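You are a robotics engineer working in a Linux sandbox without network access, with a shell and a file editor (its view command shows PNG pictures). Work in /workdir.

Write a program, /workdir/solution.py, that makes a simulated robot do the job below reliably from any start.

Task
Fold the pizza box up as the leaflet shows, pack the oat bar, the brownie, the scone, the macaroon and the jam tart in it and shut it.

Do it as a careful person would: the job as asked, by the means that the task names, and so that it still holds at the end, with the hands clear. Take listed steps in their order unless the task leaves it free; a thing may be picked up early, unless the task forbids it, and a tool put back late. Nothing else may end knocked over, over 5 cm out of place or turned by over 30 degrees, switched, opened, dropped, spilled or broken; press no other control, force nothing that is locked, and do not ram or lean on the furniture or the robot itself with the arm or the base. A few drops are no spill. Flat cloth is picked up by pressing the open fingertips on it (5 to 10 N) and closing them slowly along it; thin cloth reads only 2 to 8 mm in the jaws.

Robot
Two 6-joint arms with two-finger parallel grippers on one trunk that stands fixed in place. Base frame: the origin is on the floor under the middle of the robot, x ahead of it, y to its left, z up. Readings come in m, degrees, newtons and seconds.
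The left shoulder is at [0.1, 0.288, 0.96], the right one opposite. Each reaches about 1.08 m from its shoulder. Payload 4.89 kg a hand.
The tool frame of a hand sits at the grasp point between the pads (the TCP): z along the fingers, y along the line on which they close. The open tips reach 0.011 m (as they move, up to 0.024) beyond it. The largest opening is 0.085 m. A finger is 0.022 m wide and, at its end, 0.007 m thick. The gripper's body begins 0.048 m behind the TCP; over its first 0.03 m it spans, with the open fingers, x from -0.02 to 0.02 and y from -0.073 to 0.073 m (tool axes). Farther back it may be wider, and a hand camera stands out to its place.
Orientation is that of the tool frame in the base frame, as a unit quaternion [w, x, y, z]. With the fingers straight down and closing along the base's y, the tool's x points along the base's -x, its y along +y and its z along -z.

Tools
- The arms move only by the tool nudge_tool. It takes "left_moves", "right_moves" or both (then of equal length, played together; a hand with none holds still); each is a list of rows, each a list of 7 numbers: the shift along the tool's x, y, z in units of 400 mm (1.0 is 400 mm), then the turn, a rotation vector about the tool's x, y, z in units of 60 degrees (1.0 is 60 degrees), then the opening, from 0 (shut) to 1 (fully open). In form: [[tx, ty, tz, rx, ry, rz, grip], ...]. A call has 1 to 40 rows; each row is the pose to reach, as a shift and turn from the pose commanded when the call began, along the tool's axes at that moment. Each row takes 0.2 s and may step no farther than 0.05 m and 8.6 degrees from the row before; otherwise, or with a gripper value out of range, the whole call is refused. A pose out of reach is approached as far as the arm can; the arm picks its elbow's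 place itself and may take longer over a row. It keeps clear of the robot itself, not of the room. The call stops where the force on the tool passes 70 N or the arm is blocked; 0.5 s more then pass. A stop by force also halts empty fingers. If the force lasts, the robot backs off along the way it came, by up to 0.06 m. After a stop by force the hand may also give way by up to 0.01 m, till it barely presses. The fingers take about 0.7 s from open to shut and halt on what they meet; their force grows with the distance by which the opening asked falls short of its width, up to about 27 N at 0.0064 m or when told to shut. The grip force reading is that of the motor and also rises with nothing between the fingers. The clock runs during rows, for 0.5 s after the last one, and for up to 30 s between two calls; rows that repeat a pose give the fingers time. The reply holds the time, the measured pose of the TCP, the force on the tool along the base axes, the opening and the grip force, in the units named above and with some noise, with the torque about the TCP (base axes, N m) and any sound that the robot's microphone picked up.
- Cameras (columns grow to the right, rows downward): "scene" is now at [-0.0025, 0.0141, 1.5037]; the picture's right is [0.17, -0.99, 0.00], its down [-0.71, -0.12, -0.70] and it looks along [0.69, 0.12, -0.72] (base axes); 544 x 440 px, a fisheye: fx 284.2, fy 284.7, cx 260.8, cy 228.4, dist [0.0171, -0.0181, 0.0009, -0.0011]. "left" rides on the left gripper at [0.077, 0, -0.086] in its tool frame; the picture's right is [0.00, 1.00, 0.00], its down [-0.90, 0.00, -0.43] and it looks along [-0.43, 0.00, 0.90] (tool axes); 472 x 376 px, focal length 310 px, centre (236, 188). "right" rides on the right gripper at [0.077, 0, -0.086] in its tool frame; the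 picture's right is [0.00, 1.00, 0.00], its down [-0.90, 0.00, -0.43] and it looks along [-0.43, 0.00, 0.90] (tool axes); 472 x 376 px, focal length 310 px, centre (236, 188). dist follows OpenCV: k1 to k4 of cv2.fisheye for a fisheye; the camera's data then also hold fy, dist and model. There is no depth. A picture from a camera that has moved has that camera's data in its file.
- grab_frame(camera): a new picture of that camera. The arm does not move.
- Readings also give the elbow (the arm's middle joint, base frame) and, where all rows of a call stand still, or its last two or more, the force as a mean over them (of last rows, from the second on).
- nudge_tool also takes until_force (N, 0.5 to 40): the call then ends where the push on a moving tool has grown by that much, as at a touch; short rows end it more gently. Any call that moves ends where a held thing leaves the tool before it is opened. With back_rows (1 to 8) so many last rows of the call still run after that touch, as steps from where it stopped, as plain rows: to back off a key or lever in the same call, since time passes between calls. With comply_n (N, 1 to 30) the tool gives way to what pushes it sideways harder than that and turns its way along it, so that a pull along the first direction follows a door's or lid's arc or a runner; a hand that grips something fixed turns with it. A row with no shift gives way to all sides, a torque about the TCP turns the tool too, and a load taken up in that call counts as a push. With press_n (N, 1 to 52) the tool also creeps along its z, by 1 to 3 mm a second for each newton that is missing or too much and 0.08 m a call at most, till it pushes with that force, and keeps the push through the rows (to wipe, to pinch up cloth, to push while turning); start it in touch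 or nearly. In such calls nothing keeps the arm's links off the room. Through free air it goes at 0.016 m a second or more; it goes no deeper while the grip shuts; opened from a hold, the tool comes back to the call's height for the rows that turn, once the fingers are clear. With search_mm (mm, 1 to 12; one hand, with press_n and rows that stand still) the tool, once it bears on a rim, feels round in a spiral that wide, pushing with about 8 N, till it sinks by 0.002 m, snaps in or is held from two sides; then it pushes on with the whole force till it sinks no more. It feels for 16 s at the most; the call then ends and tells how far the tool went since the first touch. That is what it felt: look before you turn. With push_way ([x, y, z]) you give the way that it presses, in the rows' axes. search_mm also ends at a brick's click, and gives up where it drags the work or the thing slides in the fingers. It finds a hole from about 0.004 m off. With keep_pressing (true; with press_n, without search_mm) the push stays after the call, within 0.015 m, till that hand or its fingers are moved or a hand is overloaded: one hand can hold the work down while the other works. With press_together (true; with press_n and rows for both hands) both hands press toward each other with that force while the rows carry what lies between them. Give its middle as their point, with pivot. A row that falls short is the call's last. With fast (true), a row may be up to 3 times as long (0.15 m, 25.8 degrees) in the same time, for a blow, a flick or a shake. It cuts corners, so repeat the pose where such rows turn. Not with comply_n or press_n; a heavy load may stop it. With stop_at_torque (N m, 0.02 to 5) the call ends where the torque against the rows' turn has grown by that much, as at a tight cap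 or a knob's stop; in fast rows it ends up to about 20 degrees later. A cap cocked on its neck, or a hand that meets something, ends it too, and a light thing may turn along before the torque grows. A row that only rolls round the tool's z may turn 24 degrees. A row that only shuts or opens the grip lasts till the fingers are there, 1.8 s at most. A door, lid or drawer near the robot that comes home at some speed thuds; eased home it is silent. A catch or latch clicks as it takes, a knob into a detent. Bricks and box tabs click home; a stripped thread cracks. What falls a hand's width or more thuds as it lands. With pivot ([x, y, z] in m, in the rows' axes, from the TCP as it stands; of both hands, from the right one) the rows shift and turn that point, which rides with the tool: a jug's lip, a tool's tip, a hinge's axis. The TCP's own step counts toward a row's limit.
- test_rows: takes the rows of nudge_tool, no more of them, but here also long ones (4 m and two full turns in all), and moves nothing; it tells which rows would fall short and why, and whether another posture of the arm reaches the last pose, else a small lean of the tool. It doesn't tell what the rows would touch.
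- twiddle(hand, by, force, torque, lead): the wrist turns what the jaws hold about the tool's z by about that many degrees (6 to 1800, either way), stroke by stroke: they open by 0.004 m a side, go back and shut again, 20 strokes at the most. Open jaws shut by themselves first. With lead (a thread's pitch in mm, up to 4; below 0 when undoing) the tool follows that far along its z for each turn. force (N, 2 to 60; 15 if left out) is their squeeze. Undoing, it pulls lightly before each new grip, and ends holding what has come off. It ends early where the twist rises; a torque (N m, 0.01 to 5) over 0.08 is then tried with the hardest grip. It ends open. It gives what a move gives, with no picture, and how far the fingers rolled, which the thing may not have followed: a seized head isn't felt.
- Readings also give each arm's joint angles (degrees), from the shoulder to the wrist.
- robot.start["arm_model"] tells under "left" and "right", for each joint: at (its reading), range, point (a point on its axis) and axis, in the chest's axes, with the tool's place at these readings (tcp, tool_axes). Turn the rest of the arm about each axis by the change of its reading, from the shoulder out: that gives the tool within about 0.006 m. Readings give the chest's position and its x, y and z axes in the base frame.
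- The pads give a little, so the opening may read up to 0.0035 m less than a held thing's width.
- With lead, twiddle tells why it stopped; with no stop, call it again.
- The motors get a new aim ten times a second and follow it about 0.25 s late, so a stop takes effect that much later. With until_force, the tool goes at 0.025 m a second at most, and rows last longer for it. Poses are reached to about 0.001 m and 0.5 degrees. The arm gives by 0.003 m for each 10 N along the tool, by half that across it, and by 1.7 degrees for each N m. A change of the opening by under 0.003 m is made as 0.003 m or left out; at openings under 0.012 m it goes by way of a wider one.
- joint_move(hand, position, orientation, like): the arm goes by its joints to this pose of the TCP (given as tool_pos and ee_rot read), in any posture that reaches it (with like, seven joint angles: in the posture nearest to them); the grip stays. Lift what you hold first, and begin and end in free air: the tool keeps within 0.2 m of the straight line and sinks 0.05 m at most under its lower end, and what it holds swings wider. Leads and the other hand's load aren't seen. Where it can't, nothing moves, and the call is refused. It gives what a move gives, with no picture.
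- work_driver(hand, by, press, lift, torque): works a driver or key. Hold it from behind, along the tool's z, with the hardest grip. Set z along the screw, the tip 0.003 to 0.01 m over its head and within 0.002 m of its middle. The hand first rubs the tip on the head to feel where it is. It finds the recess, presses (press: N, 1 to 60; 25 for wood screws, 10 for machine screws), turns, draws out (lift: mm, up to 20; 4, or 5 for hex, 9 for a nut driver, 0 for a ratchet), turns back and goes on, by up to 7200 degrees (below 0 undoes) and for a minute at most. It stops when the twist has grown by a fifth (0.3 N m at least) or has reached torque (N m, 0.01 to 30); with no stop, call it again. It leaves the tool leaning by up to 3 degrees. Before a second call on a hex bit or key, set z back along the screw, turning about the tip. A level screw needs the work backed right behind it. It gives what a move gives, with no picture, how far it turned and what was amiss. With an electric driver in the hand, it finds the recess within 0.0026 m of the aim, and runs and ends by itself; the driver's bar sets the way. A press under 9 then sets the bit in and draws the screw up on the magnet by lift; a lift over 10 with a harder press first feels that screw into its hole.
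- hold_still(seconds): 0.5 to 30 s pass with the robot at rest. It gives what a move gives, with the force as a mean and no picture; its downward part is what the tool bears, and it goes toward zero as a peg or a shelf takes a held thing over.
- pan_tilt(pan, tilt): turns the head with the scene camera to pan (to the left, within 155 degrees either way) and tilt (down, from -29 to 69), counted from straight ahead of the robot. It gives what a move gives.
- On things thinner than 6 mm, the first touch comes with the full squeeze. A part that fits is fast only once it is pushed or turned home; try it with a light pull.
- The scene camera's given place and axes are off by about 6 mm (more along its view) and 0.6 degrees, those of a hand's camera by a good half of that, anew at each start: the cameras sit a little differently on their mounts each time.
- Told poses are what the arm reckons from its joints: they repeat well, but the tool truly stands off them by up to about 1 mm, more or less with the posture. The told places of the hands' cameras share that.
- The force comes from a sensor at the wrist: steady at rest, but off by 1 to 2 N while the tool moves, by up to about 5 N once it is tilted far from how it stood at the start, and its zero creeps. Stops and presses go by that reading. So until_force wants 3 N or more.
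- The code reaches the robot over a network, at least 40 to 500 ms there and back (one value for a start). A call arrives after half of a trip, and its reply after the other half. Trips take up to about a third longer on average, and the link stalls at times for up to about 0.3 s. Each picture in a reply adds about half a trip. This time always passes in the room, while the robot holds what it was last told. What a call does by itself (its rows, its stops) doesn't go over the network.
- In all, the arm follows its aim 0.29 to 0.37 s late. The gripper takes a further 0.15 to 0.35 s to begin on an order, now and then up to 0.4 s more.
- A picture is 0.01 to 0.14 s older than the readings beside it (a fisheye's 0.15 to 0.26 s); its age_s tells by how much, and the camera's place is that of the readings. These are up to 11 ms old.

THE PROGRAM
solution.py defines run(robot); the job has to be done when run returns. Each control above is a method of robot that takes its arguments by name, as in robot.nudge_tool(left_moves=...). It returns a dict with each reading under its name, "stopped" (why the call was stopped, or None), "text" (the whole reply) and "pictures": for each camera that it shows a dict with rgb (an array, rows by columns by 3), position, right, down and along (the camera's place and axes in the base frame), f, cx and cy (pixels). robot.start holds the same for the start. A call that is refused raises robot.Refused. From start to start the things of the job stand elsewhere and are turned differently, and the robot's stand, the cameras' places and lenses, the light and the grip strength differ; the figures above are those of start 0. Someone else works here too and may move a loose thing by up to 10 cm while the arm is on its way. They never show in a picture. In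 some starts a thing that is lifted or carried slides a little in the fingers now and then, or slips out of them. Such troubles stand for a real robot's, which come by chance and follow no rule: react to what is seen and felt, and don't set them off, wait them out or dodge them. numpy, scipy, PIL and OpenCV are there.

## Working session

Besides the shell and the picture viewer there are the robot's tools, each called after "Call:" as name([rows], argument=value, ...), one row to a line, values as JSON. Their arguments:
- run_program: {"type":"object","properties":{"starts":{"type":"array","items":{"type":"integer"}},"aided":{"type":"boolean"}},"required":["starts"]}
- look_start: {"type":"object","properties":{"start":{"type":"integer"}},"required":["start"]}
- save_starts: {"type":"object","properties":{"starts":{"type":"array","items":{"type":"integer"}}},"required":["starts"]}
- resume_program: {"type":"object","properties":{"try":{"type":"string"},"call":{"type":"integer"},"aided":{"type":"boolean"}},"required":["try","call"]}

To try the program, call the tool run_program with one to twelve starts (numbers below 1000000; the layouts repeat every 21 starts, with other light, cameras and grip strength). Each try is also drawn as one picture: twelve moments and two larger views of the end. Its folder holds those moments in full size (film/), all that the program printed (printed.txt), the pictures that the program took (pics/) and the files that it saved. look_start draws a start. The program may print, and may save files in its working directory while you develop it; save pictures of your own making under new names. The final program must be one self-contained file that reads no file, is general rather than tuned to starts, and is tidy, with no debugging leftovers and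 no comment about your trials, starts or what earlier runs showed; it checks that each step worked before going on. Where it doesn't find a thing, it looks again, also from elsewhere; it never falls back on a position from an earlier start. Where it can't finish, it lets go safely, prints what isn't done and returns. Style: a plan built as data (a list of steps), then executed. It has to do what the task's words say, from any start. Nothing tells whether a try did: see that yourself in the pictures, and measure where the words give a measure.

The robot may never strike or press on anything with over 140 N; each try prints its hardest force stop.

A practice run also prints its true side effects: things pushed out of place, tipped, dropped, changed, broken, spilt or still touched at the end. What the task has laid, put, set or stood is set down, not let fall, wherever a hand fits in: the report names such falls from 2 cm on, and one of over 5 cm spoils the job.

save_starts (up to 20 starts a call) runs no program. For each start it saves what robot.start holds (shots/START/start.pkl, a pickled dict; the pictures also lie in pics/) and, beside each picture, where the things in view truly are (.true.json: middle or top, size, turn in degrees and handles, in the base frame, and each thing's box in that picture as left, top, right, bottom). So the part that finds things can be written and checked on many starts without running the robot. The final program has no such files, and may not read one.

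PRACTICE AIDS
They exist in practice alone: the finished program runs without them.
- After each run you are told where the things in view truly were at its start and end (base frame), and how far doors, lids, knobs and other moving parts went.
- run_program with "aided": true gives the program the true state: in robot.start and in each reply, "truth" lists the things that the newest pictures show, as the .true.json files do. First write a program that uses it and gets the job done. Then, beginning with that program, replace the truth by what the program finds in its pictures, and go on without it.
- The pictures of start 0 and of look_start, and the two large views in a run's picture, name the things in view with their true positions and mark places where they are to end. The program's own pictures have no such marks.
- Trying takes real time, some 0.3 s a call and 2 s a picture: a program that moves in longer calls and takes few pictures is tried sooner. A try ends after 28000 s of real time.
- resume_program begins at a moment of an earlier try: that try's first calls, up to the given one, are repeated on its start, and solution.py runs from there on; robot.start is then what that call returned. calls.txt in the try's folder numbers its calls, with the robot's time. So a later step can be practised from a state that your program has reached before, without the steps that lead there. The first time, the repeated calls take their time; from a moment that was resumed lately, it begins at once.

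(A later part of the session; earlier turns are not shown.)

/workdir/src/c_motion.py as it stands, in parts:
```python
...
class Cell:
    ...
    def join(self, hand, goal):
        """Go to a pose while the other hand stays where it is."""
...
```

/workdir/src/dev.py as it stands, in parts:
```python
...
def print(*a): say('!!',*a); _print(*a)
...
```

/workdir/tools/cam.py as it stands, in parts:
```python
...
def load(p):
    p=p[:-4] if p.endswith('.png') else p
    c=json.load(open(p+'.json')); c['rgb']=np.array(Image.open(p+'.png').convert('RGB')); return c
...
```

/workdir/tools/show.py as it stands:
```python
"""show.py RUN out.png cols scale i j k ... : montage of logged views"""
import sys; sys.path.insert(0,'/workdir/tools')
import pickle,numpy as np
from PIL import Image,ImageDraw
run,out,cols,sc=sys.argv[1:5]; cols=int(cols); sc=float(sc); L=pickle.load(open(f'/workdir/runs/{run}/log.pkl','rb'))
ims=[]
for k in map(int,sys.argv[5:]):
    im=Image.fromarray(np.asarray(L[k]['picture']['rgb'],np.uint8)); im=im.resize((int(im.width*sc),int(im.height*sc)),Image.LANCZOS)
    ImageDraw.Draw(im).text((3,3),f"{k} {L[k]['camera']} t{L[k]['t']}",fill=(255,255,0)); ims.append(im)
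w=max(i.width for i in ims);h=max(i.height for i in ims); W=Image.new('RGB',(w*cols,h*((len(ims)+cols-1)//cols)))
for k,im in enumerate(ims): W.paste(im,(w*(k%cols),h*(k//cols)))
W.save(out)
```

```bash
cd /workdir && sed -n '/== shut the lid/,$p' runs/054_start212/trace.txt | grep -v -E 'grab_frame|hold_still' | cut -c1-210 | head -60
```

```text
== shut the lid
607 1346.9 left join<travel<look<shut_lid n5  p[0.6814, 0.0522, 0.9472] F[-0.5, 0.2, 2.6] w0.0851 g0.0 oF[-0.0, 0.0, 0.0]  
     look 86 left ok moved [-0.1  0. ] err [0.2 0.3] 0.1 {'bw': 35, 'lid': 3}
   # lid (-35, -0.04, 30, 0.04) (0, 24, 0, 1) 56 45 2520
610 1355.9 left park<make_way<swing_lid<shut_lid n15  p[0.4416, 0.4197, 1.0405] F[0.4, 0.4, 0.3] w0.0851 g0.2 oF[-0.0, 0.0, 0.0]  
611 1360.3 right join<travel<swing_lid<shut_lid n18  p[0.6853, -0.1144, 0.7952] F[-0.8, 1.9, -0.3] w0.0 g21.3 oF[1.0, 1.0, 0.0]  
612 1363.5 left join<swing_lid<shut_lid n12  p[0.7387, 0.2351, 0.8654] F[-1.1, 0.4, -0.2] w0.0 g20.0 oF[-1.0, 2.0, -0.0]  
     glance left True 0.0005
615 1366.3 left swing_lid<shut_lid n3  p[0.7386, 0.2353, 0.8182] F[-0.6, 0.6, -0.2] w0.0 g20.9 oF[-1.0, 2.0, -0.0]  
616 1368.6 left press<swing_lid<shut_lid n8 {'press_n': 22, 'keep_pressing': True} p[0.7389, 0.2358, 0.8145] F[-4.6, 2.2, 22.1] w0.0 g18.5 oF[-1.0, 2.0, -0.0]  
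   # hood left [ 0.0002  0.0004 -0.0011]
617 1370.2 right swing_lid<shut_lid n4  p[0.6848, -0.0741, 0.7953] F[-0.7, 1.5, -0.5] w0.0 g21.0 oF[-4.0, 2.0, 22.0]  
618 1379.6 right swing_on<swing_lid<shut_lid n40 {'until_force': 20} p[0.6896, 0.0595, 0.8465] F[1.0, -0.7, 2.2] w0.0 g21.1 oF[-5.0, 2.0, 22.0]  
   # swung 146 [ 1.  -0.7  2.2]
     true {'bw': 90, 'lid': 51}
623 1383.6 left swing_lid<shut_lid n3  p[0.7387, 0.2407, 0.8163] F[-0.7, 0.3, -0.6] w0.0 g20.3 oF[-1.0, 0.0, 3.0]  
624 1384.9 left swing_lid<shut_lid n3  p[0.7385, 0.2684, 0.8373] F[-1.0, 0.0, -0.2] w0.0 g20.6 oF[-1.0, 0.0, 2.0]  
625 1387.3 right swing_on<swing_lid<shut_lid n8 {'until_force': 20} p[0.6903, 0.0674, 0.8329] F[1.2, 0.2, 2.8] w0.0 g21.0 oF[-1.0, -0.0, -0.0]  
   # swung 163 [1.2 0.2 2.8]
     true {'lid': 70}
630 1392.7 left swing_lid<shut_lid n10  p[0.7384, 0.2266, 0.8377] F[-0.1, 2.1, -0.3] w0.0 g18.3 oF[-1.0, -2.0, 6.0]  
     true {'lid': 66, 'flap': 108}
633 1396.3 left move_both<swing_lid<shut_lid n8  p[0.7382, 0.2325, 0.8206] F[-0.2, 1.3, -0.2] w0.0 g17.5 oF[-1.0, -2.0, 5.0]  
   # tucked [-0.7 -1.7  5.4] [-0.2  1.3 -0.2]
     true {'lid': 72, 'flap': 113}
638 1400.9 left swing_lid<shut_lid n6  p[0.7379, 0.2559, 0.8656] F[-0.8, 0.6, -0.9] w0.0 g20.0 oF[0.0, -0.0, 2.0]  
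639 1402.8 right swing_on<swing_lid<shut_lid n6 {'until_force': 20} p[0.6904, 0.0821, 0.8244] F[-0.1, 0.7, 4.2] w0.0 g21.2 oF[-1.0, 1.0, -1.0]  
   # swung 179 [-0.1  0.7  4.2]
     true {'lid': 83, 'flap': 64}
644 1407.8 right press<press_home<swing_lid<shut_lid n8 {'press_n': 12} p[0.6902, 0.0823, 0.8213] F[-1.5, -0.3, 11.0] w0.0 g17.9 oF[-0.0, 1.0, -1.0]  
   # home 0.0533 [-1.5 -0.3 11. ]
     true {'lid': 86, 'flap': 45}
647 1410.7 right press_home<swing_lid<shut_lid n4  p[0.6908, 0.0844, 0.821] F[-1.1, -5.2, 11.6] w0.0 g17.5 oF[-1.0, 0.0, -1.0]  
     true {'flap': 41}
653 1425.6 right press_home<swing_lid<shut_lid n10  p[0.6903, 0.0861, 0.8751] F[0.0, 0.6, -0.6] w0.0 g20.7 oF[-0.0, 1.0, -1.0]  
     true {'bw': 85, 'lid': 70, 'flap': 61, 'nbe': 89}
659 1435.8 right join<travel<look<shut_lid n4  p[0.623, 0.0817, 0.9249] F[0.2, 1.4, -0.4] w0.0851 g0.0 oF[-1.0, 1.0, -1.0]  
     true {'lid': 70, 'flap': 64}
     look 102 right ok moved [ 2.3 12.9] err [0.8 1.3] -0.3 {'bw': 84, 'lid': 71}
!! shut the lid: the lid did not stay shut
662 1441.2 left park<find_again n15  p[0.4403, 0.4208, 1.2399] F[0.0, 0.8, 0.3] w0.0 g20.4 oF[0.0, 1.0, -0.0]  
663 1445.6 right park<find_again n18  p[0.438, -0.4185, 1.241] F[-0.6, 1.0, -0.1] w0.0851 g0.1 oF[0.0, 1.0, 0.0]  
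664 1446.7 pan_tilt head_view<find_again
   # again 0.087 [ 0.    -0.005  0.   ] 0.0
667 1456.7 left join<travel<look<find_again n34  p[0.6507, 0.1301, 0.9439] F[-1.5, -0.1, 1.6] w0.0851 g0.1 oF[-0.0, 1.0, -0.0]  
     true {'lid': 51}
     look 104 left ok moved [0.5 5.3] err [ 0.1 -2.7] -0.2 {'bw': 55, 'lid': 45}
670 1459.4 left join<travel<look<shut_lid n1  p[0.65, 0.1173, 0.9438] F[-1.7, -0.1, 1.2] w0.0851 g0.0 oF[-0.0, 1.0, -0.0]  
     true {'bw': 50}
     look 105 left ok moved [-0.5  0.3] err [-0. -2.] 0.2 {'bw': 54, 'lid': 47}
   # lid (0, 0, 0, 0.04) (0, 24, 0, 1) 171 81 13851
673 1482.8 right join<travel<swing_lid<shut_lid n22  p[0.7349, -0.0595, 0.8339] F[-1.1, 0.1, 0.0] w0.0 g21.7 oF[-2.0, 1.0, 1.0]  
674 1490.8 left join<swing_lid<shut_lid n36  p[0.7417, 0.2448, 0.8662] F[-0.9, 0.4, 0.1] w0.0 g22.3 oF[-1.0, 0.0, 0.0]  
     true {'fbe': 88}
     glance left True 0.0028
677 1493.6 left swing_lid<shut_lid n3  p[0.7422, 0.2445, 0.819] F[-1.2, 0.5, -0.4] w0.0 g22.4 oF[-1.0, 0.0, 0.0]  
678 1495.9 left press<swing_lid<shut_lid n8 {'press_n': 22, 'keep_pressing': True} p[0.7426, 0.2457, 0.8154] F[-3.9, 0.6, 22.0] w0.0 g17.9 oF[-1.0, 0.0, 0.0]  
   # hood left [ 0.0007  0.0012 -0.0002]
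679 1497.5 right swing_lid<shut_lid n4  p[0.7355, -0.0199, 0.8327] F[-1.3, 0.2, -0.6] w0.0 g22.2 oF[-4.0, 1.0, 22.0]  
680 1502.5 right swing_on<swing_lid<shut_lid n21 {'until_force': 20} p[0.7366, 0.06, 0.8395] F[-0.4, -1.3, 4.7] w0.0 g18.5 oF[-3.0, 1.0, 22.0]  
```

```bash
cd /workdir && for s in 214 220 223 225 227 228; do echo "#### $s $(head -1 runs/054_start$s/trace.txt)"; sed -n '/== shut the lid/,$p' runs/054_start$s/trace.txt | grep -E '^ |^!!|^==' | grep -v -E 'glance|hood|look|again' | sed -e 's/ \+/ /g' -e "s/'//g" | tr '\n' '|' | cut -c1-1200; echo; done
```

```text
#### 214 variant 0
== shut the lid| true {lid: -1}| # lid (-35, -0.04, 30, 0.07) (0, 24, 0, 1) 72 45 3240| # swung 146 [-1.7 1. 3.3]| true {lid: 51}| true {bw: 90}| # swung 163 [-0.6 1.4 3.3]| true {lid: 70}| true {lid: 67, flap: 107}| # tucked [-0.9 -2.6 6.1] [0.9 0.8 0.8]| true {lid: 72, flap: 112}| # swung 179 [-1.7 2.2 4.8]| true {lid: 83, flap: 63}| # home 0.0546 [-2.6 0.9 12. ]| true {lid: 85, flap: 47}| true {flap: 44}| true {bw: 84, lid: 70, flap: 60, nbe: 89}| true {lid: 52, flap: 61}|!! shut the lid: the lid did not stay shut| true {bw: 51}| # lid (20, 0, 0, 0.04) (0, 24, 0, 1) 174 77 13398| true {fbe: 88}| # swung 146 [-0.2 0.8 10.5]| true {bw: 83, lid: 59, nwg: 91, nbe: 91, fbe: 110}| true {bw: 83, fwg: 89, fbe: 108}| # swung 163 [-0.1 2.7 2.3]| true {bw: 86, lid: 76, fs: 91}| true {lid: 71, flap: 106}| # tucked [-2.4 0.2 11.5] [-0.1 1.2 1.2]| true {lid: 77, flap: 102}| # swung 179 [-0.7 3.2 4.8]| true {bw: 87, lid: 90, flap: 89}| # home 0.0512 [-2.9 2.6 11.6]| true {lid: 94, flap: 85}|== take the hands away|!! The box is folded, packed and shut.|

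#### 220 variant 1
== shut the lid| # lid (-35, -0.04, 30, 0.04) (0, 24, 0, 1) 62 56 3472| # swung 146 [-1.1 0. 1.6]| true {lid: 52}| true {bw: 90}| # swung 163 [0.4 0.9 1.6]| true {lid: 70}| true {lid: 69, flap: 107}| # tucked [-0.9 -1.1 2.8] [0.9 0.3 0.4]| true {lid: 75, flap: 108}| # swung 179 [-2.8 -2. 13.7]| true {lid: 77, flap: 78}| # home 0.0562 [-1.8 1.6 5.9]| true {lid: 84, flap: 56}| true {flap: 55}| true {bw: 78, lid: 58, flap: 64, nbe: 89}| true {lid: 51}|!! shut the lid: the lid did not stay shut| true {bw: 50}| # lid (0, 0, 0, 0.04) (0, 24, 0, 1) 171 83 14193| true {fbe: 88}| # swung 146 [-0.8 2.3 0.2]| true {bw: 83, lid: 64, nwg: 93, fbe: 89}| # swung 163 [-0.4 1.6 1.4]| true {bw: 87, lid: 76, fwg: 88}| true {bw: 87, flap: 107}| # tucked [0.2 1.1 3.6] [0.7 0.1 0.9]| true {lid: 82, flap: 100}| # swung 179 [0.3 3.2 2.8]| true {bw: 87, lid: 91, flap: 88}| # home 0.0508 [-2.7 2. 12. ]| true {lid: 94, flap: 85}| true {nbe: 90}|== take the hands away|!! The box is folded, packed and shut.|

#### 223 variant 3
== shut the lid| # lid (-35, -0.04, 30, 0.04) (0, 24, 0, 1) 63 65 4095| # swung 146 [ 0.7 -2.1 2.3]| true {lid: 52}| true {bw: 90}| # swung 163 [ 0.6 -2.5 2.2]| true {lid: 70}| true {flap: 112}| # tucked [ 1.3 -4. 2.6] [0.3 0.3 0.5]| true {lid: 75, flap: 111}| # swung 179 [-1. -4.2 13.7]| true {lid: 77, flap: 79}| # home 0.0613 [-0.5 -3.9 12.2]| true {lid: 82, flap: 65}| true {flap: 63}| true {bw: 78, lid: 58, flap: 65, nbe: 89}| true {lid: 51}|!! shut the lid: the lid did not stay shut| true {bw: 52}| # lid (0, -0.04, 0, 0.04) (0, 24, 0, 1) 174 86 14964| true {fbe: 88}| # swung 146 [-0.2 -2.3 0.6]| true {bw: 83, lid: 64}| # swung 163 [ 0.8 -0.8 1.2]| true {bw: 88, lid: 74}| true {lid: 73, flap: 110}| # tucked [-0.9 -1.7 3.5] [-0.2 0.9 -0.2]| true {bw: 87,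 lid: 81, flap: 104}| # swung 179 [ 0.3 -0.8 3.8]| true {lid: 89, flap: 90}| # home 0.0501 [-1.2 -0.6 11.4]| true {bw: 88, lid: 94, flap: 85, ns: 90, nbe: 90}| true {bw: 90, lid: 92, flap: 89}| true {fwg: 88}| true {bw: 87}|== take the hands away|!! The box is folded, packed and shut.|

#### 225 variant 1
== shut the lid| true {lid: -1}| # lid (-35, -0.04, 30, 0.04) (0, 24, 0, 1) 73 65 4745| # swung 146 [0.6 0.9 2.8]| true {fw: 90, lid: 50, nfe: 90, ffe: 90}| true {bw: 90}| # swung 163 [1.3 1.4 1.7]| true {fw: 90, lid: 70}| true {lid: 69, flap: 110}| # tucked [0.9 0.2 2.8] [ 1.2 1.2 -0.2]| true {lid: 75, flap: 111}| # swung 179 [-0.1 1.4 4.9]| true {lid: 83, flap: 62}| # home 0.0545 [-0.6 0.8 11.9]| true {lid: 86, flap: 45, nbe: 90}| true {flap: 42}| true {bw: 79, lid: 58, flap: 62, nbe: 89}| true {lid: 52}|!! shut the lid: the lid did not stay shut| true {nfe: 90}| true {bw: 51}| # lid (0, 0, 0, 0.07) (0, 18, 0, 1) 171 81 13851| true {fbe: 88}| # swung 146 [ 0.1 -0.3 6.9]| true {bw: 84, lid: 61, nwg: 91, nbe: 91, fwg: 90}| true {bw: 83, lid: 63, fs: 91, fwg: 89}| # swung 163 [0. 0.7 1. ]| true {bw: 86, lid: 76}| true {flap: 106}| # tucked [-0.3 1.1 3.7] [ 0.9 1.2 -1.3]| true {lid: 82, flap: 100}| # swung 179 [-0.4 1.7 2.9]| true {bw: 87, lid: 91, flap: 89}| # home 0.0509 [-2.7 1.3 11.7]| true {lid: 94, flap: 85}| true {nbe: 90}|== take the hands away|!! The box is folded, packed and shut.|

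#### 227 variant 3
== shut the lid| # lid (-35, -0.04, 30, 0.04) (0, 24, 0, 1) 60 59 3540| # swung 146 [ 2.4 -0.2 2.3]| true {fw: 90, bw: 90, lid: 50, nfe: 90, ffe: 90}| # swung 163 [2.1 2. 3. ]| true {fw: 90, lid: 69}| true {lid: 67, flap: 111}| # tucked [ 1.1 -1.6 4.2] [-1.2 2.6 -1.6]| true {lid: 72, flap: 115}| # swung 179 [-0.3 0.5 11.4]| true {lid: 77, flap: 79}| # home 0.0562 [0.8 1.7 5.8]| true {lid: 82, flap: 64}| true {lid: 84, flap: 59}| true {bw: 77, lid: 58, flap: 68, nbe: 89}| true {lid: 50}|!! shut the lid: the lid did not stay shut| true {bw: 50}| # lid (0, 0, 0, 0.04) (0, 24, 0, 1) 171 83 14193| true {fbe: 88}| # swung 146 [0.3 1.5 1.5]| true {bw: 84, lid: 65, fwg: 87, fbe: 89}| # swung 163 [1.2 0.8 1.7]| true {bw: 87, lid: 76}| true {flap: 107}| # tucked [0.4 0.1 4.8] [-1.3 3.3 -1.1]| true {lid: 82, flap: 101}| # swung 179 [-0.5 2.3 4.6]| true {lid: 90, flap: 89, fwg: 88}| # home 0.0501 [-1.9 2.9 12.4]| true {lid: 94, flap: 85, fs: 90}| true {bw: 90, lid: 92, flap: 89}| true {bw: 87, flap: 88}| true {ns: 90}|== take the hands away|!! The box is folded, packed and shut.|

#### 228 variant 3
== shut the lid| # lid (-35, -0.04, 30, 0.07) (0, 24, 0, 1) 55 65 3575| # swung 146 [ 0.5 -0.4 1.8]| true {lid: 51}| true {bw: 90}| # swung 163 [0.9 0.6 1.6]| true {lid: 70}| true {lid: 70, flap: 110}| # tucked [0.5 0.8 2.8] [1.6 2.2 0.3]| true {lid: 75}| # swung 179 [-1.6 -2.3 12.5]| true {lid: 77, flap: 79, ns: 89}| # home 0.0617 [-0.8 -1.5 12.2]| true {flap: 78}| true {lid: 83, flap: 63}| true {bw: 78, lid: 58, flap: 65, nbe: 89}| true {lid: 49, fs: 89}|!! shut the lid: the lid did not stay shut| true {bw: 50}| # lid (0, 0, 0, 0.07) (0, 24, 0, 1) 171 86 14706| true {fbe: 88}| # swung 146 [ 0.7 -0.3 0.9]| true {bw: 84, lid: 66}| # swung 163 [0.8 0. 1.4]| true {bw: 89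, lid: 76}| true {bw: 88, flap: 110}| # tucked [0.5 0.1 4.5] [0.4 2.8 0.7]| true {bw: 89, lid: 81, flap: 103}| # swung 179 [0.7 1.3 1.1]| true {lid: 91, flap: 89}| # home 0.0507 [-1.6 0.4 11. ]| true {lid: 93, flap: 87}| true {bw: 90, lid: 92, flap: 89}| true {bw: 87}|== take the hands away|!! The box is folded, packed and shut.|
```

```bash
cd /workdir && for s in 212 214 220 222 223 225 227 228 229 226; do echo "#### $s"; sed -n '/== roll the front/,/== bring the lid/p' runs/054_start$s/trace.txt | grep -E '^ |^!!|click' | grep -v -E 'glance|look' | sed -e 's/ \+/ /g' -e "s/'//g" -e 's/.*heard/heard/' | tr '\n' '|' | cut -c1-700; echo; done
```

```text
#### 212
 true {fw: 50, iw: 24}| # rolled left 0.04 0.0091 [3.1 0. 0.2]|231 589.1 right let_go<click_home<roll_wall n3 p[0.6882, 0.0117, 0.7826] F[-0.4, -0.3, -0.3] w0.0413 g0.1 oF[0.0, 0.0, 2.0] stopped in row 3 (right hand): the held thing left the tool; the commanded pose is now the measured one |232 590.4 right let_go<click_home n3 p[0.689, 0.012, 0.8073] F[-0.5, -0.2, -0.6] w0.0413 g0.1 oF[0.0, 0.0, -0.0] |233 591.6 right rise<let_go<click_home n2 p[0.6889, 0.0119, 0.8422] F[-0.3, -0.3, -0.2] w0.0413 g0.1 oF[0.0, 0.0, -1.0] |234 598.6 right join<click_home<roll_wall n31 p[0.6311, 0.1322, 0.8638] F[0.4, 2.6, -0.1] w0.0 g14.8 oF[0.0, 0.0, -1.0] |235 600.0 right click_home<roll_wall n3 p[0.6314, 0.

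#### 214
 true {wt: 12, iw: 25}| true {fw: 50}| # rolled left 0.04 0.0092 [-0.6 3. 6.7]|215 597.3 right let_go<click_home<roll_wall n3 p[0.6864, 0.0064, 0.783] F[-0.2, 0.9, 0.5] w0.0421 g0.0 oF[-1.0, 0.0, 1.0] stopped in row 3 (right hand): the held thing left the tool; the commanded pose is now the measured one |216 598.8 right let_go<click_home n3 p[0.6868, 0.0053, 0.8059] F[0.2, 1.5, 1.3] w0.0421 g0.0 oF[-1.0, 0.0, 0.0] |217 600.1 right rise<let_go<click_home n2 p[0.6864, 0.0054, 0.8408] F[0.1, 0.9, 0.7] w0.0421 g0.1 oF[-0.0, -0.0, 0.0] |218 607.5 right join<click_home<roll_wall n32 p[0.6292, 0.127, 0.8626] F[-1.0, -0.7, -0.5] w0.0 g30.9 oF[-0.0, 0.0, -0.0] |219 609.0 right click_home<roll_wall n3

#### 220
 true {fw: 50, iw: 26}| # rolled left -0.02 0.0093 [1.7 5.5 5.1]|209 531.7 right let_go<click_home<roll_wall n3 p[0.6368, 0.0087, 0.7823] F[-1.6, 1.0, 0.0] w0.0429 g0.0 oF[0.0, 0.0, 0.0] stopped in row 3 (right hand): the held thing left the tool; the commanded pose is now the measured one |210 533.0 right let_go<click_home n3 p[0.6371, 0.0087, 0.8055] F[-1.3, 1.2, 0.2] w0.0429 g0.1 oF[0.0, -0.0, -0.0] |211 534.1 right rise<let_go<click_home n2 p[0.6372, 0.0088, 0.8411] F[-1.8, 1.8, -0.1] w0.0429 g0.1 oF[0.0, 0.0, -1.0] |212 537.1 right join<click_home<roll_wall n12 p[0.7002, 0.1268, 0.866] F[-1.0, 0.8, 0.9] w0.0 g22.6 oF[0.0, -0.0, 0.0] |213 538.7 right click_home<roll_wall n3 p[0.7005, 0.1

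#### 222
 true {fw: 50, iw: 25, fs: 79}| # rolled left -0.02 0.0092 [0. 0.1 2.8]|203 611.2 right let_go<click_home<roll_wall n3 p[0.64, -0.0048, 0.7828] F[-0.8, -0.6, -0.5] w0.0411 g0.0 oF[0.0, 0.0, 1.0] stopped in row 3 (right hand): the held thing left the tool; the commanded pose is now the measured one |204 612.9 right let_go<click_home n3 p[0.6397, -0.0043, 0.8057] F[-0.4, -0.2, -0.4] w0.0411 g0.1 oF[0.0, -0.0, -0.0] |205 614.3 right rise<let_go<click_home n2 p[0.6397, -0.0045, 0.841] F[-0.4, -0.1, -0.6] w0.0411 g0.2 oF[0.0, 0.0, -1.0] |206 617.8 right join<click_home<roll_wall n12 p[0.7026, 0.1118, 0.8654] F[-1.2, -0.5, -0.7] w0.0 g14.1 oF[-0.0, -0.0, -0.0] |207 619.5 right click_home<roll_wall

#### 223
 true {fw: 50, iw: 25}| # rolled left -0.02 0.0093 [-0.5 3.5 3.5]|212 624.6 right let_go<click_home<roll_wall n3 p[0.6379, 0.011, 0.7821] F[0.5, -1.2, 0.9] w0.0423 g0.1 oF[0.0, -0.0, -1.0] stopped in row 3 (right hand): the held thing left the tool; the commanded pose is now the measured one |213 626.0 right let_go<click_home n3 p[0.6386, 0.0112, 0.8063] F[-0.3, -1.2, -0.8] w0.0423 g0.0 oF[0.0, -0.0, -0.0] |214 627.3 right rise<let_go<click_home n2 p[0.6386, 0.011, 0.8406] F[0.5, -1.6, -0.8] w0.0423 g0.1 oF[-0.0, -0.0, -0.0] |215 630.6 right join<click_home<roll_wall n12 p[0.703, 0.1287, 0.8671] F[0.7, -0.7, -0.5] w0.0 g19.1 oF[0.0, -0.0, -0.0] |216 632.1 right click_home<roll_wall n3 p[0.70

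#### 225
 true {wt: 12, iw: 25}| true {fw: 50}| # rolled left 0.04 0.0093 [ 2.2 -3.3 0.5]|207 597.5 right let_go<click_home<roll_wall n3 p[0.6887, 0.0111, 0.7812] F[-0.6, 0.3, -1.0] w0.042 g0.0 oF[-1.0, -0.0, 3.0] stopped in row 3 (right hand): the held thing left the tool; the commanded pose is now the measured one |208 599.0 right let_go<click_home n3 p[0.6884, 0.0109, 0.8059] F[0.0, 1.0, -0.9] w0.042 g0.0 oF[0.0, -0.0, 0.0] |209 600.4 right rise<let_go<click_home n2 p[0.6894, 0.011, 0.8418] F[-0.4, 0.9, -0.9] w0.042 g0.0 oF[-0.0, -0.0, 0.0] |210 607.9 right join<click_home<roll_wall n33 p[0.6308, 0.1312, 0.8629] F[2.9, 0.7, -0.6] w0.0 g16.8 oF[-0.0, -0.0, 0.0] |211 609.4 right click_home<roll_wall

#### 227
 true {wt: 14, iw: 24}| true {fw: 50}| # rolled left 0.04 0.0092 [0.8 5.2 3.9]|206 580.7 right let_go<click_home<roll_wall n3 p[0.6911, 0.0085, 0.7818] F[-0.6, 1.4, 0.0] w0.0423 g0.0 oF[0.0, 1.0, -0.0] stopped in row 3 (right hand): the held thing left the tool; the commanded pose is now the measured one |207 582.1 right let_go<click_home n3 p[0.692, 0.0087, 0.8066] F[-0.7, 1.0, 0.2] w0.0423 g0.1 oF[1.0, 1.0, -1.0] |208 583.4 right rise<let_go<click_home n2 p[0.692, 0.0088, 0.8422] F[-0.8, 1.6, -0.1] w0.0423 g0.0 oF[-0.0, 0.0, -1.0] |209 591.2 right join<click_home<roll_wall n35 p[0.6355, 0.1308, 0.8631] F[1.9, 0.9, -0.4] w0.0 g18.8 oF[-0.0, 1.0, -1.0] |210 592.6 right click_home<roll_wall n

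#### 228
 true {wt: 10, iw: 28}| true {fw: 50}| # rolled left 0.04 0.0092 [0.5 3.3 6.4]|214 597.0 right let_go<click_home<roll_wall n3 p[0.6862, 0.0116, 0.7813] F[0.2, 0.6, -1.4] w0.0421 g0.0 oF[-1.0, -0.0, 3.0] stopped in row 3 (right hand): the held thing left the tool; the commanded pose is now the measured one |215 598.4 right let_go<click_home n3 p[0.6871, 0.0115, 0.8063] F[-0.2, 0.4, -2.7] w0.0421 g0.0 oF[-0.0, -0.0, 1.0] |216 599.6 right rise<let_go<click_home n2 p[0.6872, 0.0115, 0.8414] F[0.1, 0.9, -1.3] w0.0421 g0.1 oF[0.0, 0.0, 1.0] |217 607.5 right join<click_home<roll_wall n35 p[0.6296, 0.1322, 0.8624] F[-0.4, -0.5, -0.7] w0.0 g23.1 oF[-1.0, 0.0, 1.0] |218 609.0 right click_home<roll_wal

#### 229
 true {wt: 13, iw: 24}| true {fw: 50}| # rolled left 0.04 0.0092 [1.5 8.9 7.2]|207 546.5 right let_go<click_home<roll_wall n3 p[0.6847, 0.0079, 0.7815] F[-0.1, 1.1, -0.4] w0.0412 g0.0 oF[-1.0, -0.0, 2.0] stopped in row 3 (right hand): the held thing left the tool; the commanded pose is now the measured one |208 547.9 right let_go<click_home n3 p[0.6855, 0.0078, 0.8056] F[-0.3, 1.2, -0.5] w0.0412 g0.1 oF[-0.0, -1.0, -0.0] |209 549.0 right rise<let_go<click_home n2 p[0.6854, 0.008, 0.8413] F[0.4, 1.1, -0.6] w0.0412 g0.1 oF[-1.0, -0.0, 1.0] |210 556.1 right join<click_home<roll_wall n31 p[0.6276, 0.1283, 0.8626] F[-0.1, 1.0, -0.7] w0.0 g14.1 oF[-0.0, -1.0, 1.0] |211 557.4 right click_home<roll_

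#### 226
 true {fw: 50, iw: 22}| # rolled right 0.04 0.0092 [-2. -1.6 -0.1]|210 606.1 left let_go<click_home<roll_wall n3 p[0.5432, -0.3213, 0.7784] F[0.3, 0.0, -0.4] w0.0525 g0.2 oF[-0.0, 0.0, 1.0] stopped in row 3 (left hand): the held thing left the tool; the commanded pose is now the measured one |211 607.6 left let_go<click_home n3 p[0.5439, -0.3204, 0.8054] F[0.3, 0.2, -0.8] w0.0425 g0.1 oF[-0.0, 0.0, -1.0] |212 608.9 left rise<let_go<click_home n2 p[0.5439, -0.3208, 0.8405] F[0.4, 0.6, -0.8] w0.0425 g0.0 oF[0.0, 0.0, -1.0] |213 614.2 left join<click_home<roll_wall n22 p[0.614, -0.2048, 0.8632] F[0.9, -1.6, -0.6] w0.0 g22.6 oF[0.0, -0.0, -1.0] |214 615.7 left click_home<roll_wall n3 p[0.6142, -
```

```bash
cd /workdir && for s in 226 224; do echo "#### $s $(head -1 runs/054_start$s/trace.txt)"; sed -n '/== shut the lid/,$p' runs/054_start$s/trace.txt | grep -E '^ |^!!|^==' | sed -e 's/ \+/ /g' -e "s/'//g" | tr '\n' '|' | cut -c1-4200; echo; done
```

```text
#### 226 variant 2
== shut the lid| true {bw: 37, lid: -1}| look 84 right ok moved [ 1.3 -2.1] err [ 1.4 -0.3] 0.0 {bw: 35, lid: 2}| # lid (0, 0, 30, 0.04) (0, 24, 15, 1) 35 21 735| glance left True 0.0018| # hood left [ 0.0021 -0.0003 -0.0023]| # swung 146 [-2.4 0.5 1.5]| true {bw: 90, lid: 55}| # swung 163 [-1.5 1.4 3.4]| true {lid: 64}| true {lid: 60, flap: 112}| # tucked [-3.9 0.1 11.3] [ 1.8 -1.5 -2.2]| true {lid: 66, flap: 111}| # swung 179 [-14. -4.1 36.6]| true {lid: 60, flap: 76, nbe: 92, fbe: 92}| true {flap: 76}| # home 0.0708 [-6.2 -2.4 11.8]| true {lid: 59, flap: 79}| true {lid: 58, flap: 86}| true {bw: 76, lid: 50, nbe: 91, fbe: 90}| true {flap: 72}| look 100 left ok moved [16.7 17. ] err [ 1. -0.6] -0.0 {bw: 72, lid: 56}|!! shut the lid: the lid did not stay shut| # again 0.075 [-0.01 -0.005 0.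 ] -8.0| true {bw: 26, lid: 80, flap: 78}| look 102 right ok moved [10.6 14.3] err [ 0.3 -1.5] -0.4 {bw: 35, lid: 71}| true {bw: 1, lid: 95}| look 103 right ok moved [1.4 1.7] err [2. 0.4] -0.0 {bw: 15, lid: 81}| # lid (0, -0.04, 0, 0.04) (0, 24, 28, 1) 188 46 8648| true {bw: 0, lid: 34, flap: 92, nwg: 90}| glance left True 0.0053| # hood left [ 0. 0.0002 -0.0011]| # swung 146 [-14.5 -7.2 31.9]| true {fw: 90, lid: 66, flap: 99, nfe: 91}|!! shut the lid: the lid catches on something| true {flap: 71}| # again 0.08 [0.05 0.045 0. ] 0.0| true {lid: 46, nfe: 90}| look 108 right ok moved [-2.4 -1.3] err [1.1 0.2] -0.1 {bw: 32, lid: -2}| look 109 right ok moved [-0. -0.1] err [1. 0.2] -0.2 | true {fw: 90}| glance right True 0.0005| true {wt: 73, iw: 106, bw: 6}| look 111 right ok moved [0.5 1.1] err [1.1 0.2] -0.3 | look 112 right ok moved [ 0.4 -0.3] err [1.5 0. ] -0.1 {bw: 32, lid: -1}| # lid (0, -0.04, -30, 0.07) (0, 18, 15, 1) 22 31 682| true {lid: 44}| glance left True 0.0013| # hood left [ 0.0003 0.0003 -0.0014]| # swung 146 [-1.5 -0.1 1.7]| true {fw: 90, bw: 62, lid: 90, nwg: 98, nfe: 90, nbe: 172}| true {fwg: 98}| # swung 163 [-1.9 0.8 2.7]| true {fw: 90, lid: 99, nwg: 100}| true {flap: 81}| # tucked [-3. 0.9 1.9] [-0.4 -1.6 1.1]| true {bw: 62, lid: 104, flap: 78, nwg: 102}| # swung 179 [-2.4 2.1 9. ]| true {bw: 61, lid: 109, flap: 72, nwg: 106}| # home 0.0566 [-3.6 2. 13.4]| true {lid: 110, ns: 88, nwg: 109}| true {nwg: 111}| true {bw: 60, lid: 110, nwg: 108}| true {fwg: 108}| look 128 left ok moved [8.4 7. ] err [ 0.5 -0.7] -0.3 {bw: 73, lid: 99}|!! shut the lid: the lid did not stay shut| # again 0.125 [-0.005 -0.005 0. ] 0.0| true {fbe: 172}| look 130 right ok moved [9. 8.7] err [1.7 0.3] -0.3 {bw: 60, lid: 110}| look 131 right ok moved [0.6 0.4] err [2.3 0.7] -0.3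 {bw: 58, lid: 112}| # home 0.0627 [ 0.1 2.1 10.2]| true {lid: 111, nwg: 112, fs: 88}| true {bw: 63, lid: 110, nwg: 115}| true {fwg: 115}| true {bw: 62, lid: 108, nwg: 108, fwg: 108}| look 137 right ok moved [-0.1 -1.4] err [ 0.6 -1. ] 0.0 {bw: 68, lid: 104}|!! shut the lid: the lid did not stay shut| # again 0.126 [0. 0. 0.] 0.0| look 139 left ok moved [-1.6 0.8] err [-0.2 0.8] 0.1 {bw: 65, lid: 106}| look 140 left ok moved [-0.3 0.3] err [-0.5 1.1] 0.1 {bw: 64, lid: 106}| # home 0.0601 [-0.3 2.1 10.5]| true {lid: 110, nwg: 114}| true {bw: 64, lid: 109, nwg: 116}| true {fwg: 116}| true {lid: 107, nwg: 106, fwg: 106}| true {bw: 64}| look 146 right ok moved [ 1.9 -1.2] err [ 0.3 -0.7] -0.2 {bw: 69, lid: 103}|!! shut the lid: the lid did not stay shut|!! Not done: shut the lid; take the hands away|

#### 224 variant 0
== shut the lid| true {bw: 35, lid: -1, nbe: 90}| look 83 right ok moved [ 0.3 -1. ] err [-0.9 -1.4] -0.2 {bw: 35, lid: -1}| # lid (0, 0, 30, 0.07) (-0.045, 24, 0, 1) 20 22 440| glance left True 0.0016| # hood left [0.0017 0.0002 0.0002]| # swung 146 [-1.4 -1.3 2.2]| true {fw: 90, bw: 90, lid: 50}| # swung 163 [-1.3 0.1 2.5]| true {fw: 90, lid: 51}| true {lid: 47}| # tucked [-4.5 -0.1 14.5] [ 1.1 2.8 -1.5]| true {lid: 52}| # swung 179 [-1.6 0.2 19.5]| true {bw: 89, lid: 64, flap: -26}| # home 0.06 [-1.3 -0.8 11.6]| true {bw: 75, lid: 48, fbe: 90}| true {bw: 59, lid: 41}| look 99 right ok moved [22.8 21.2] err [-2.5 -3.8] 0.1 {bw: 62, lid: 63}|!! shut the lid: the lid did not stay shut| true {flap: -5}| # again 0.086 [0.005 0.005 0. ] 0.0| true {bw: 48, lid: 36}| look 101 right ok moved [-2.4 0.4] err [-1.3 0.4] 0.1 {bw: 41, lid: 0}| look 102 right ok moved [ 1.4 -0.4] err [ 0.4 -0. ] 0.0 | glance right True 0.0001| true {wt: 83, bw: 46, lid: 35}| look 104 right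 ok moved [-1.7 0.6] err [-1. 0.3] -0.2 | look 105 right ok moved [ 1. -1.] err [ 0. -0.8] -0.3 {bw: 41, lid: 0}| # lid (0, 0, 30, 0.04) (-0.045, 24, 0, 1) 35 36 1260| true {iw: 96, bw: 32, lid: 26, nwg: 89}| glance left True 0.0011| # hood left [ 0.0015 0. -0.0008]| # swung 146 [-1.9 1. 1.7]| true {bw: 89, lid: 58}| # swung 163 [-1.3 1.4 2.9]| true {bw: 90, lid: 70}| true {bw: 89, lid: 71, flap: -43}| # tucked [-2.1 -0.8 8.3] [0. 0.9 0.2]| true {bw: 90, lid: 75, flap: -47}| # swung 179 [-3.3 1.2 14.2]| true {lid: 82, flap: -58}| # home 0.0578 [-3. 0.8 11.2]| true {bw: 78, lid: 58, flap: -9, nbe: 89}| true {lid: 53}| look 121 right ok moved [6.9 3.9] err [-0.1 -1.7] 0.0 {bw: 57, lid: 53}|!! shut the lid: the lid did not stay shut| # again 0.081 [0. 0. 0.] 0.0| true {bw: 60, lid: 57, flap: -9}| look 123 right ok moved [-7.2 -4.5] err [-5.8 -3.9] -0.0 {bw: 70, lid: 105}| true {bw: 57, lid: 53, fbe: 89}| look 124 right ok moved [2.4 2.2] err [-3.4 -1.7] -0.0 {bw: 63, lid: 47}| # lid (0, 0.04, 0, 0.04) (-0.045, 24, 0, 1) 83 38 3154| true {bw: -18, lid: -44, flap: 52}| glance left False 0.0|!! shut the lid: the carton has been moved| true {bw: 1, lid: -1, flap: -5}| # again 0.036 [-0.16 -0.16 0. ] 4.0| true {iw: 99, bw: 42}| look 127 right BAD moved [0. 0.] err [181.6 335.5] -86.9 {bw: 63, lid: 47}| look 128 left BAD moved [0. 0.] err [181.8 335.2] -87.0 {bw: 63, lid: 47}|!! shut the lid: the carton is not seen where it should be| # again 0.036 [-0.16 -0.16 0. ] 8.0| look 130 right BAD moved [0. 0.] err [181.5 335.1] -87.2 {bw: 63, lid: 47}| look 131 right BAD moved [0. 0.] err [181.6 335.1] -86.6 {bw: 63, lid: 47}|!! shut the lid: the carton is not seen where it should be|!! Not done: shut the lid; take the hands away|
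```

```bash
cd /workdir && python3 - <<'E'
import pickle
for s in (212,226,224):
    L=pickle.load(open(f'runs/054_start{s}/log.pkl','rb'))
    print(s,[(k,e['camera'][0],e['t']) for k,e in enumerate(L) if e['step'].startswith('shut')][:16])
E
python3 tools/show.py 054_start226 view/a.png 4 0.8 85 86 87 88 89 90 91 92 93 94 95 100
```

```text
212 [(86, 'l', 1348.0), (87, 'l', 1364.7), (88, 'l', 1380.8), (89, 'r', 1382.1), (90, 'l', 1388.5), (91, 'r', 1389.8), (92, 'l', 1393.8), (93, 'l', 1397.5), (94, 'r', 1398.8), (95, 'l', 1404.0), (96, 'r', 1405.3), (97, 'l', 1409.0), (98, 'l', 1421.4), (99, 'r', 1422.8), (100, 'l', 1426.8), (101, 'r', 1428.1)]
226 [(84, 'r', 1443.6), (85, 'l', 1459.8), (86, 'l', 1476.4), (87, 'r', 1478.2), (88, 'l', 1486.3), (89, 'r', 1488.1), (90, 'l', 1492.7), (91, 'l', 1497.0), (92, 'r', 1498.9), (93, 'l', 1504.9), (94, 'r', 1506.7), (95, 'l', 1510.9), (96, 'l', 1524.1), (97, 'r', 1525.9), (98, 'l', 1530.5), (99, 'r', 1532.3)]
224 [(83, 'r', 1711.2), (84, 'l', 1726.8), (85, 'l', 1744.5), (86, 'r', 1746.1), (87, 'l', 1754.0), (88, 'r', 1755.5), (89, 'l', 1760.0), (90, 'l', 1764.0), (91, 'r', 1765.5), (92, 'l', 1771.3), (93, 'r', 1772.8), (94, 'l', 1776.9), (95, 'l', 1788.1), (96, 'r', 1789.7), (97, 'l', 1795.0), (98, 'r', 1796.6)]
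```

View /workdir/view/a.png

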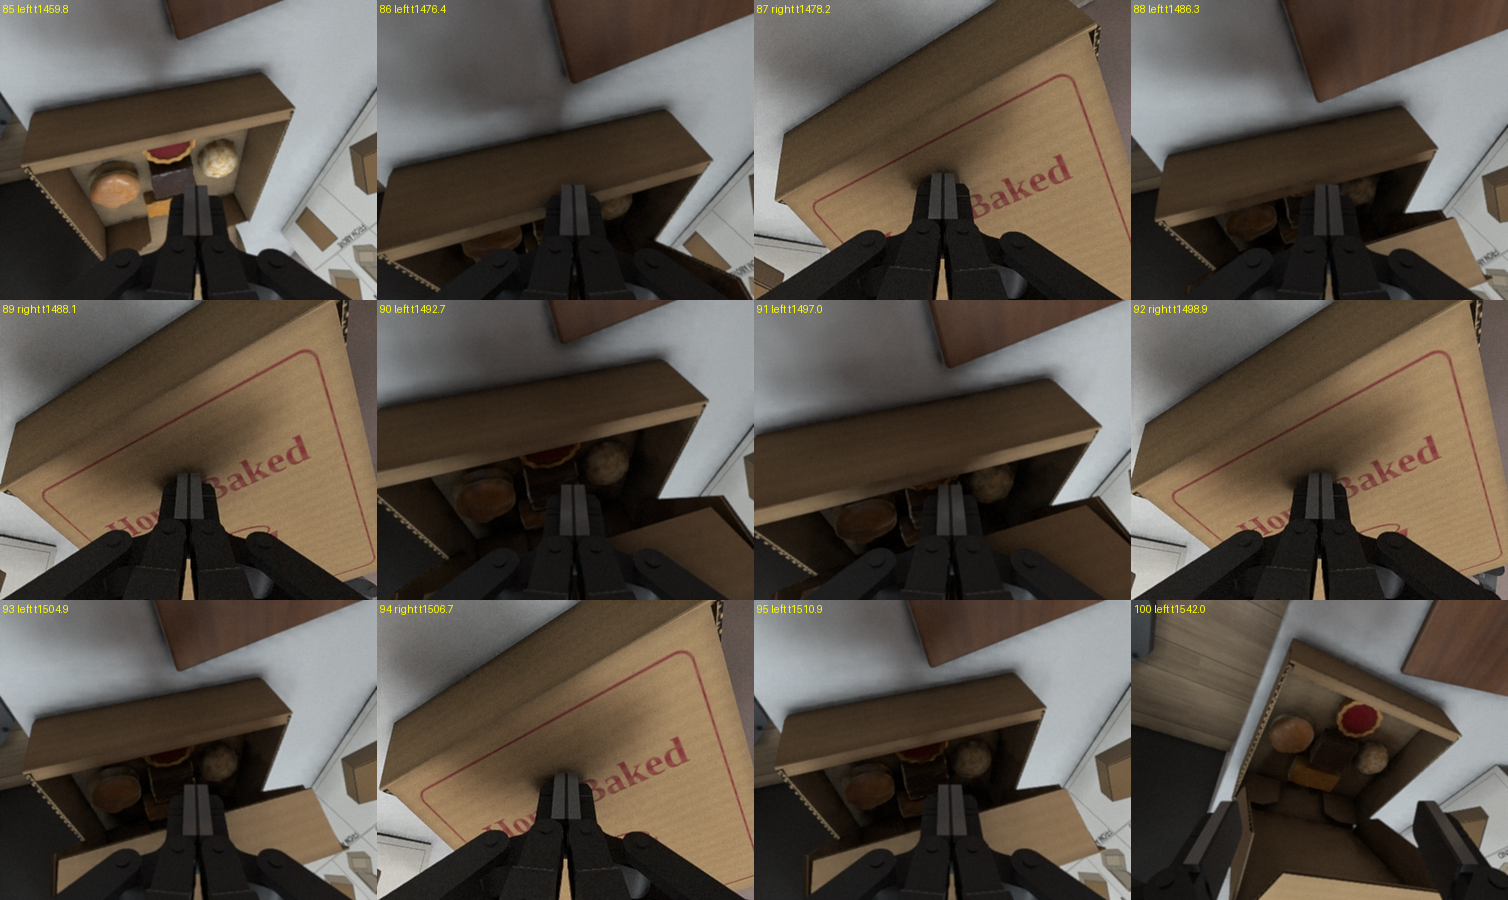

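```bash
cd /workdir && for s in 212 214 220 222 223 225 227 228 229 226 213 224; do echo "#### $s"; sed -n '/== roll the front/,/== fold the back/p' runs/054_start$s/trace.txt | grep -E '^ +(#|true)|^!!|heard' | sed -e 's/ \+/ /g' -e "s/'//g" -e 's/.*heard/heard/' | tr '\n' '|' | cut -c1-520; echo; done
```

```text
#### 212
 true {fw: 50, iw: 24}| # rolled left 0.04 0.0091 [3.1 0. 0.2]| # top 0 30 0.0027 0.0091 0|heard: click, click]| # top 0 50 0.0002 0.0095 2| true {fw: 90, wt: 83, iw: 96, ns: 89, nfe: 90, fs: 89, ffe: 90}| true {wt: 81, iw: 98}|

#### 214
 true {wt: 12, iw: 25}| true {fw: 50}| # rolled left 0.04 0.0092 [-0.6 3. 6.7]| # top 0 30 0.0036 0.0092 0| # top 0 50 0.0035 0.0092 0|heard: click, click]| true {fw: 90, wt: 93, iw: 86, ns: 90, nfe: 90, fs: 90, ffe: 90}| true {wt: 91, iw: 88}|

#### 220
 true {fw: 50, iw: 26}| # rolled left -0.02 0.0093 [1.7 5.5 5.1]| # top 0 30 0.0035 0.0093 0| # top 0 50 0.0031 0.0093 0|heard: click, click]| true {fw: 89, wt: 92, iw: 88, ns: 90, nfe: 90, fs: 90, ffe: 90}| true {wt: 90, iw: 90}|

#### 222
 true {fw: 50, iw: 25, fs: 79}| # rolled left -0.02 0.0092 [0. 0.1 2.8]| # top 0 30 0.0042 0.0092 0| # top 0 50 0.0035 0.0092 0|heard: click, click]| true {fw: 89, wt: 92, iw: 87, ns: 90, nfe: 90, fs: 90, ffe: 90}| true {wt: 90, iw: 89}|

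#### 223
 true {fw: 50, iw: 25}| # rolled left -0.02 0.0093 [-0.5 3.5 3.5]| # top 0 30 0.0036 0.0093 0|heard: click, click]| # top 0 50 0.0012 0.0096 2| true {fw: 90, wt: 79, iw: 100, ns: 89, nfe: 90, fs: 89, ffe: 90}| true {wt: 77, iw: 102}|

#### 225
 true {wt: 12, iw: 25}| true {fw: 50}| # rolled left 0.04 0.0093 [ 2.2 -3.3 0.5]| # top 0 30 0.0033 0.0093 0|heard: click, click]| # top 0 50 0.0005 0.0096 2| true {fw: 89, wt: 87, iw: 92, ns: 89, nfe: 90, fs: 89, ffe: 90}| true {wt: 85, iw: 94}|

#### 227
 true {wt: 14, iw: 24}| true {fw: 50}| # rolled left 0.04 0.0092 [0.8 5.2 3.9]| # top 0 30 0.0026 0.0092 0|heard: click, click]| # top 0 50 0.0003 0.0095 2| true {fw: 90, wt: 82, iw: 98, ns: 89, nfe: 90, fs: 89, ffe: 90}| true {wt: 79, iw: 100}|

#### 228
 true {wt: 10, iw: 28}| true {fw: 50}| # rolled left 0.04 0.0092 [0.5 3.3 6.4]| # top 0 30 0.0034 0.0092 0| # top 0 50 0.0031 0.0092 0|heard: click, click]| true {fw: 89, wt: 93, iw: 86, ns: 90, nfe: 90, fs: 90, ffe: 90}| true {wt: 91, iw: 88}|

#### 229
 true {wt: 13, iw: 24}| true {fw: 50}| # rolled left 0.04 0.0092 [1.5 8.9 7.2]| # top 0 30 0.0033 0.0092 0|heard: click, click]| # top 0 50 0.001 0.0096 2| true {fw: 90, wt: 80, iw: 99, ns: 89, nfe: 90, fs: 89, ffe: 90}| true {wt: 78, iw: 101}|

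#### 226
 true {fw: 50, iw: 22}| # rolled right 0.04 0.0092 [-2. -1.6 -0.1]| # top 0 30 0.0031 0.0092 0|heard: click, click]| # top 0 50 0.0009 0.0092 2| true {fw: 90, wt: 79, iw: 100, ns: 89, nfe: 90, fs: 89}| true {ffe: 90}| true {wt: 77, iw: 102}|

#### 213
 true {fw: 50, iw: 23, fs: 79}| # rolled right 0.04 0.0092 [1.1 2.8 2.7]| # top 0 30 0.0027 0.0092 0| # top 0 50 0.002 0.0092 0|heard: click, click]| true {fw: 89, wt: 90, iw: 89, ns: 89, nfe: 90, fs: 89}| true {ffe: 90}| true {wt: 88, iw: 92}|

#### 224
 true {fw: 50, wt: 15, fs: 79}| # rolled right 0.04 0.0351 [-5.4 -1.1 13.3]|!! roll the front wall over its ears and lock it: the inner wall did not roll over| # again 0.06 [-0.005 -0.005 0. ] 0.0| true {iw: 51, fs: 81}| # rolled right 0.04 0.0091 [-0.4 -2.6 -0.6]| # top 0 30 0.0046 0.0091 0| # top 0 50 0.0041 0.0091 0|heard: click, click]| true {fw: 89, wt: 89, iw: 90, ns: 89, nfe: 90, fs: 89}| true {ffe: 90}| true {wt: 87, iw: 92}|
```

```bash
cd /workdir && python3 - <<'E'
import pickle
for s in (212,214,220,222,223,225,227,228,229):
    L=pickle.load(open(f'runs/054_start{s}/log.pkl','rb'))
    out=[]
    for e in L[-9:]:
        T=e['truth']; g=lambda n:T.get('pizza box '+n,{}).get('now','-')
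        out.append(f"{e['t']-L[-1]['t']:.0f}:{g('back wall')}/{g('lid')}/{g('lid flap')}")
    print(s,' '.join(out))
E
```

```text
212 -42:90.5/91.6/88.8 -40:90.5/91.6/88.8 -36:87.5/93.6/86.2 -35:87.5/93.6/86.2 -26:87.5/93.6/86.2 -24:87.5/93.6/86.2 -23:87.5/93.6/86.2 -1:87.5/93.6/86.2 0:87.5/93.6/86.2
214 -45:87.6/94.5/85.3 -43:87.6/94.5/85.3 -39:87.6/94.5/85.3 -37:87.6/94.5/85.3 -27:87.6/94.5/85.3 -25:87.6/94.5/85.3 -24:87.6/94.5/85.3 -2:87.6/94.5/85.3 0:87.6/94.5/85.3
220 -41:87.7/94.4/85.4 -40:87.7/94.4/85.4 -36:87.6/94.5/85.3 -35:87.6/94.5/85.3 -26:87.6/94.5/- -24:87.6/94.5/- -23:87.6/94.5/- -1:87.6/94.5/- 0:87.6/94.5/-
222 -50:90.5/91.6/88.8 -48:90.5/91.6/88.8 -42:87.4/91.0/88.3 -40:87.4/91.0/88.3 -30:-/91.0/88.3 -28:-/91.0/88.3 -25:-/91.0/88.3 -2:-/91.0/88.3 0:-/91.0/88.3
223 -46:90.5/91.6/88.8 -44:90.5/91.6/88.8 -39:87.4/91.1/88.3 -37:87.4/91.1/88.3 -27:87.4/91.1/88.3 -26:87.4/91.1/88.3 -24:87.4/91.1/88.3 -2:87.4/91.1/88.3 0:87.4/91.1/88.3
225 -46:87.6/94.5/85.3 -44:87.6/94.5/85.3 -39:87.6/94.5/85.3 -38:87.6/94.5/85.3 -28:87.6/94.5/85.3 -26:87.6/94.5/85.3 -24:87.6/94.5/85.3 -2:87.6/94.5/85.3 0:87.6/94.5/85.3
227 -44:90.5/91.6/88.8 -42:90.5/91.6/88.8 -38:87.4/91.3/88.1 -36:87.4/91.3/88.1 -27:87.4/91.3/88.1 -25:87.4/91.3/88.1 -24:87.4/91.3/88.1 -2:87.4/91.3/88.1 0:87.4/91.3/88.1
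228 -46:90.5/91.6/88.8 -44:90.5/91.6/88.8 -39:87.4/91.2/88.2 -38:87.4/91.2/88.2 -27:-/91.2/88.2 -25:-/91.2/88.2 -24:-/91.2/88.2 -2:-/91.2/88.2 0:-/91.2/88.2
229 -42:87.6/94.5/85.3 -41:87.6/94.5/85.3 -37:87.6/94.5/85.3 -35:87.6/94.5/85.3 -26:87.6/94.5/- -25:87.6/94.5/- -23:87.6/94.5/- -1:87.6/94.5/- 0:87.6/94.5/-
```

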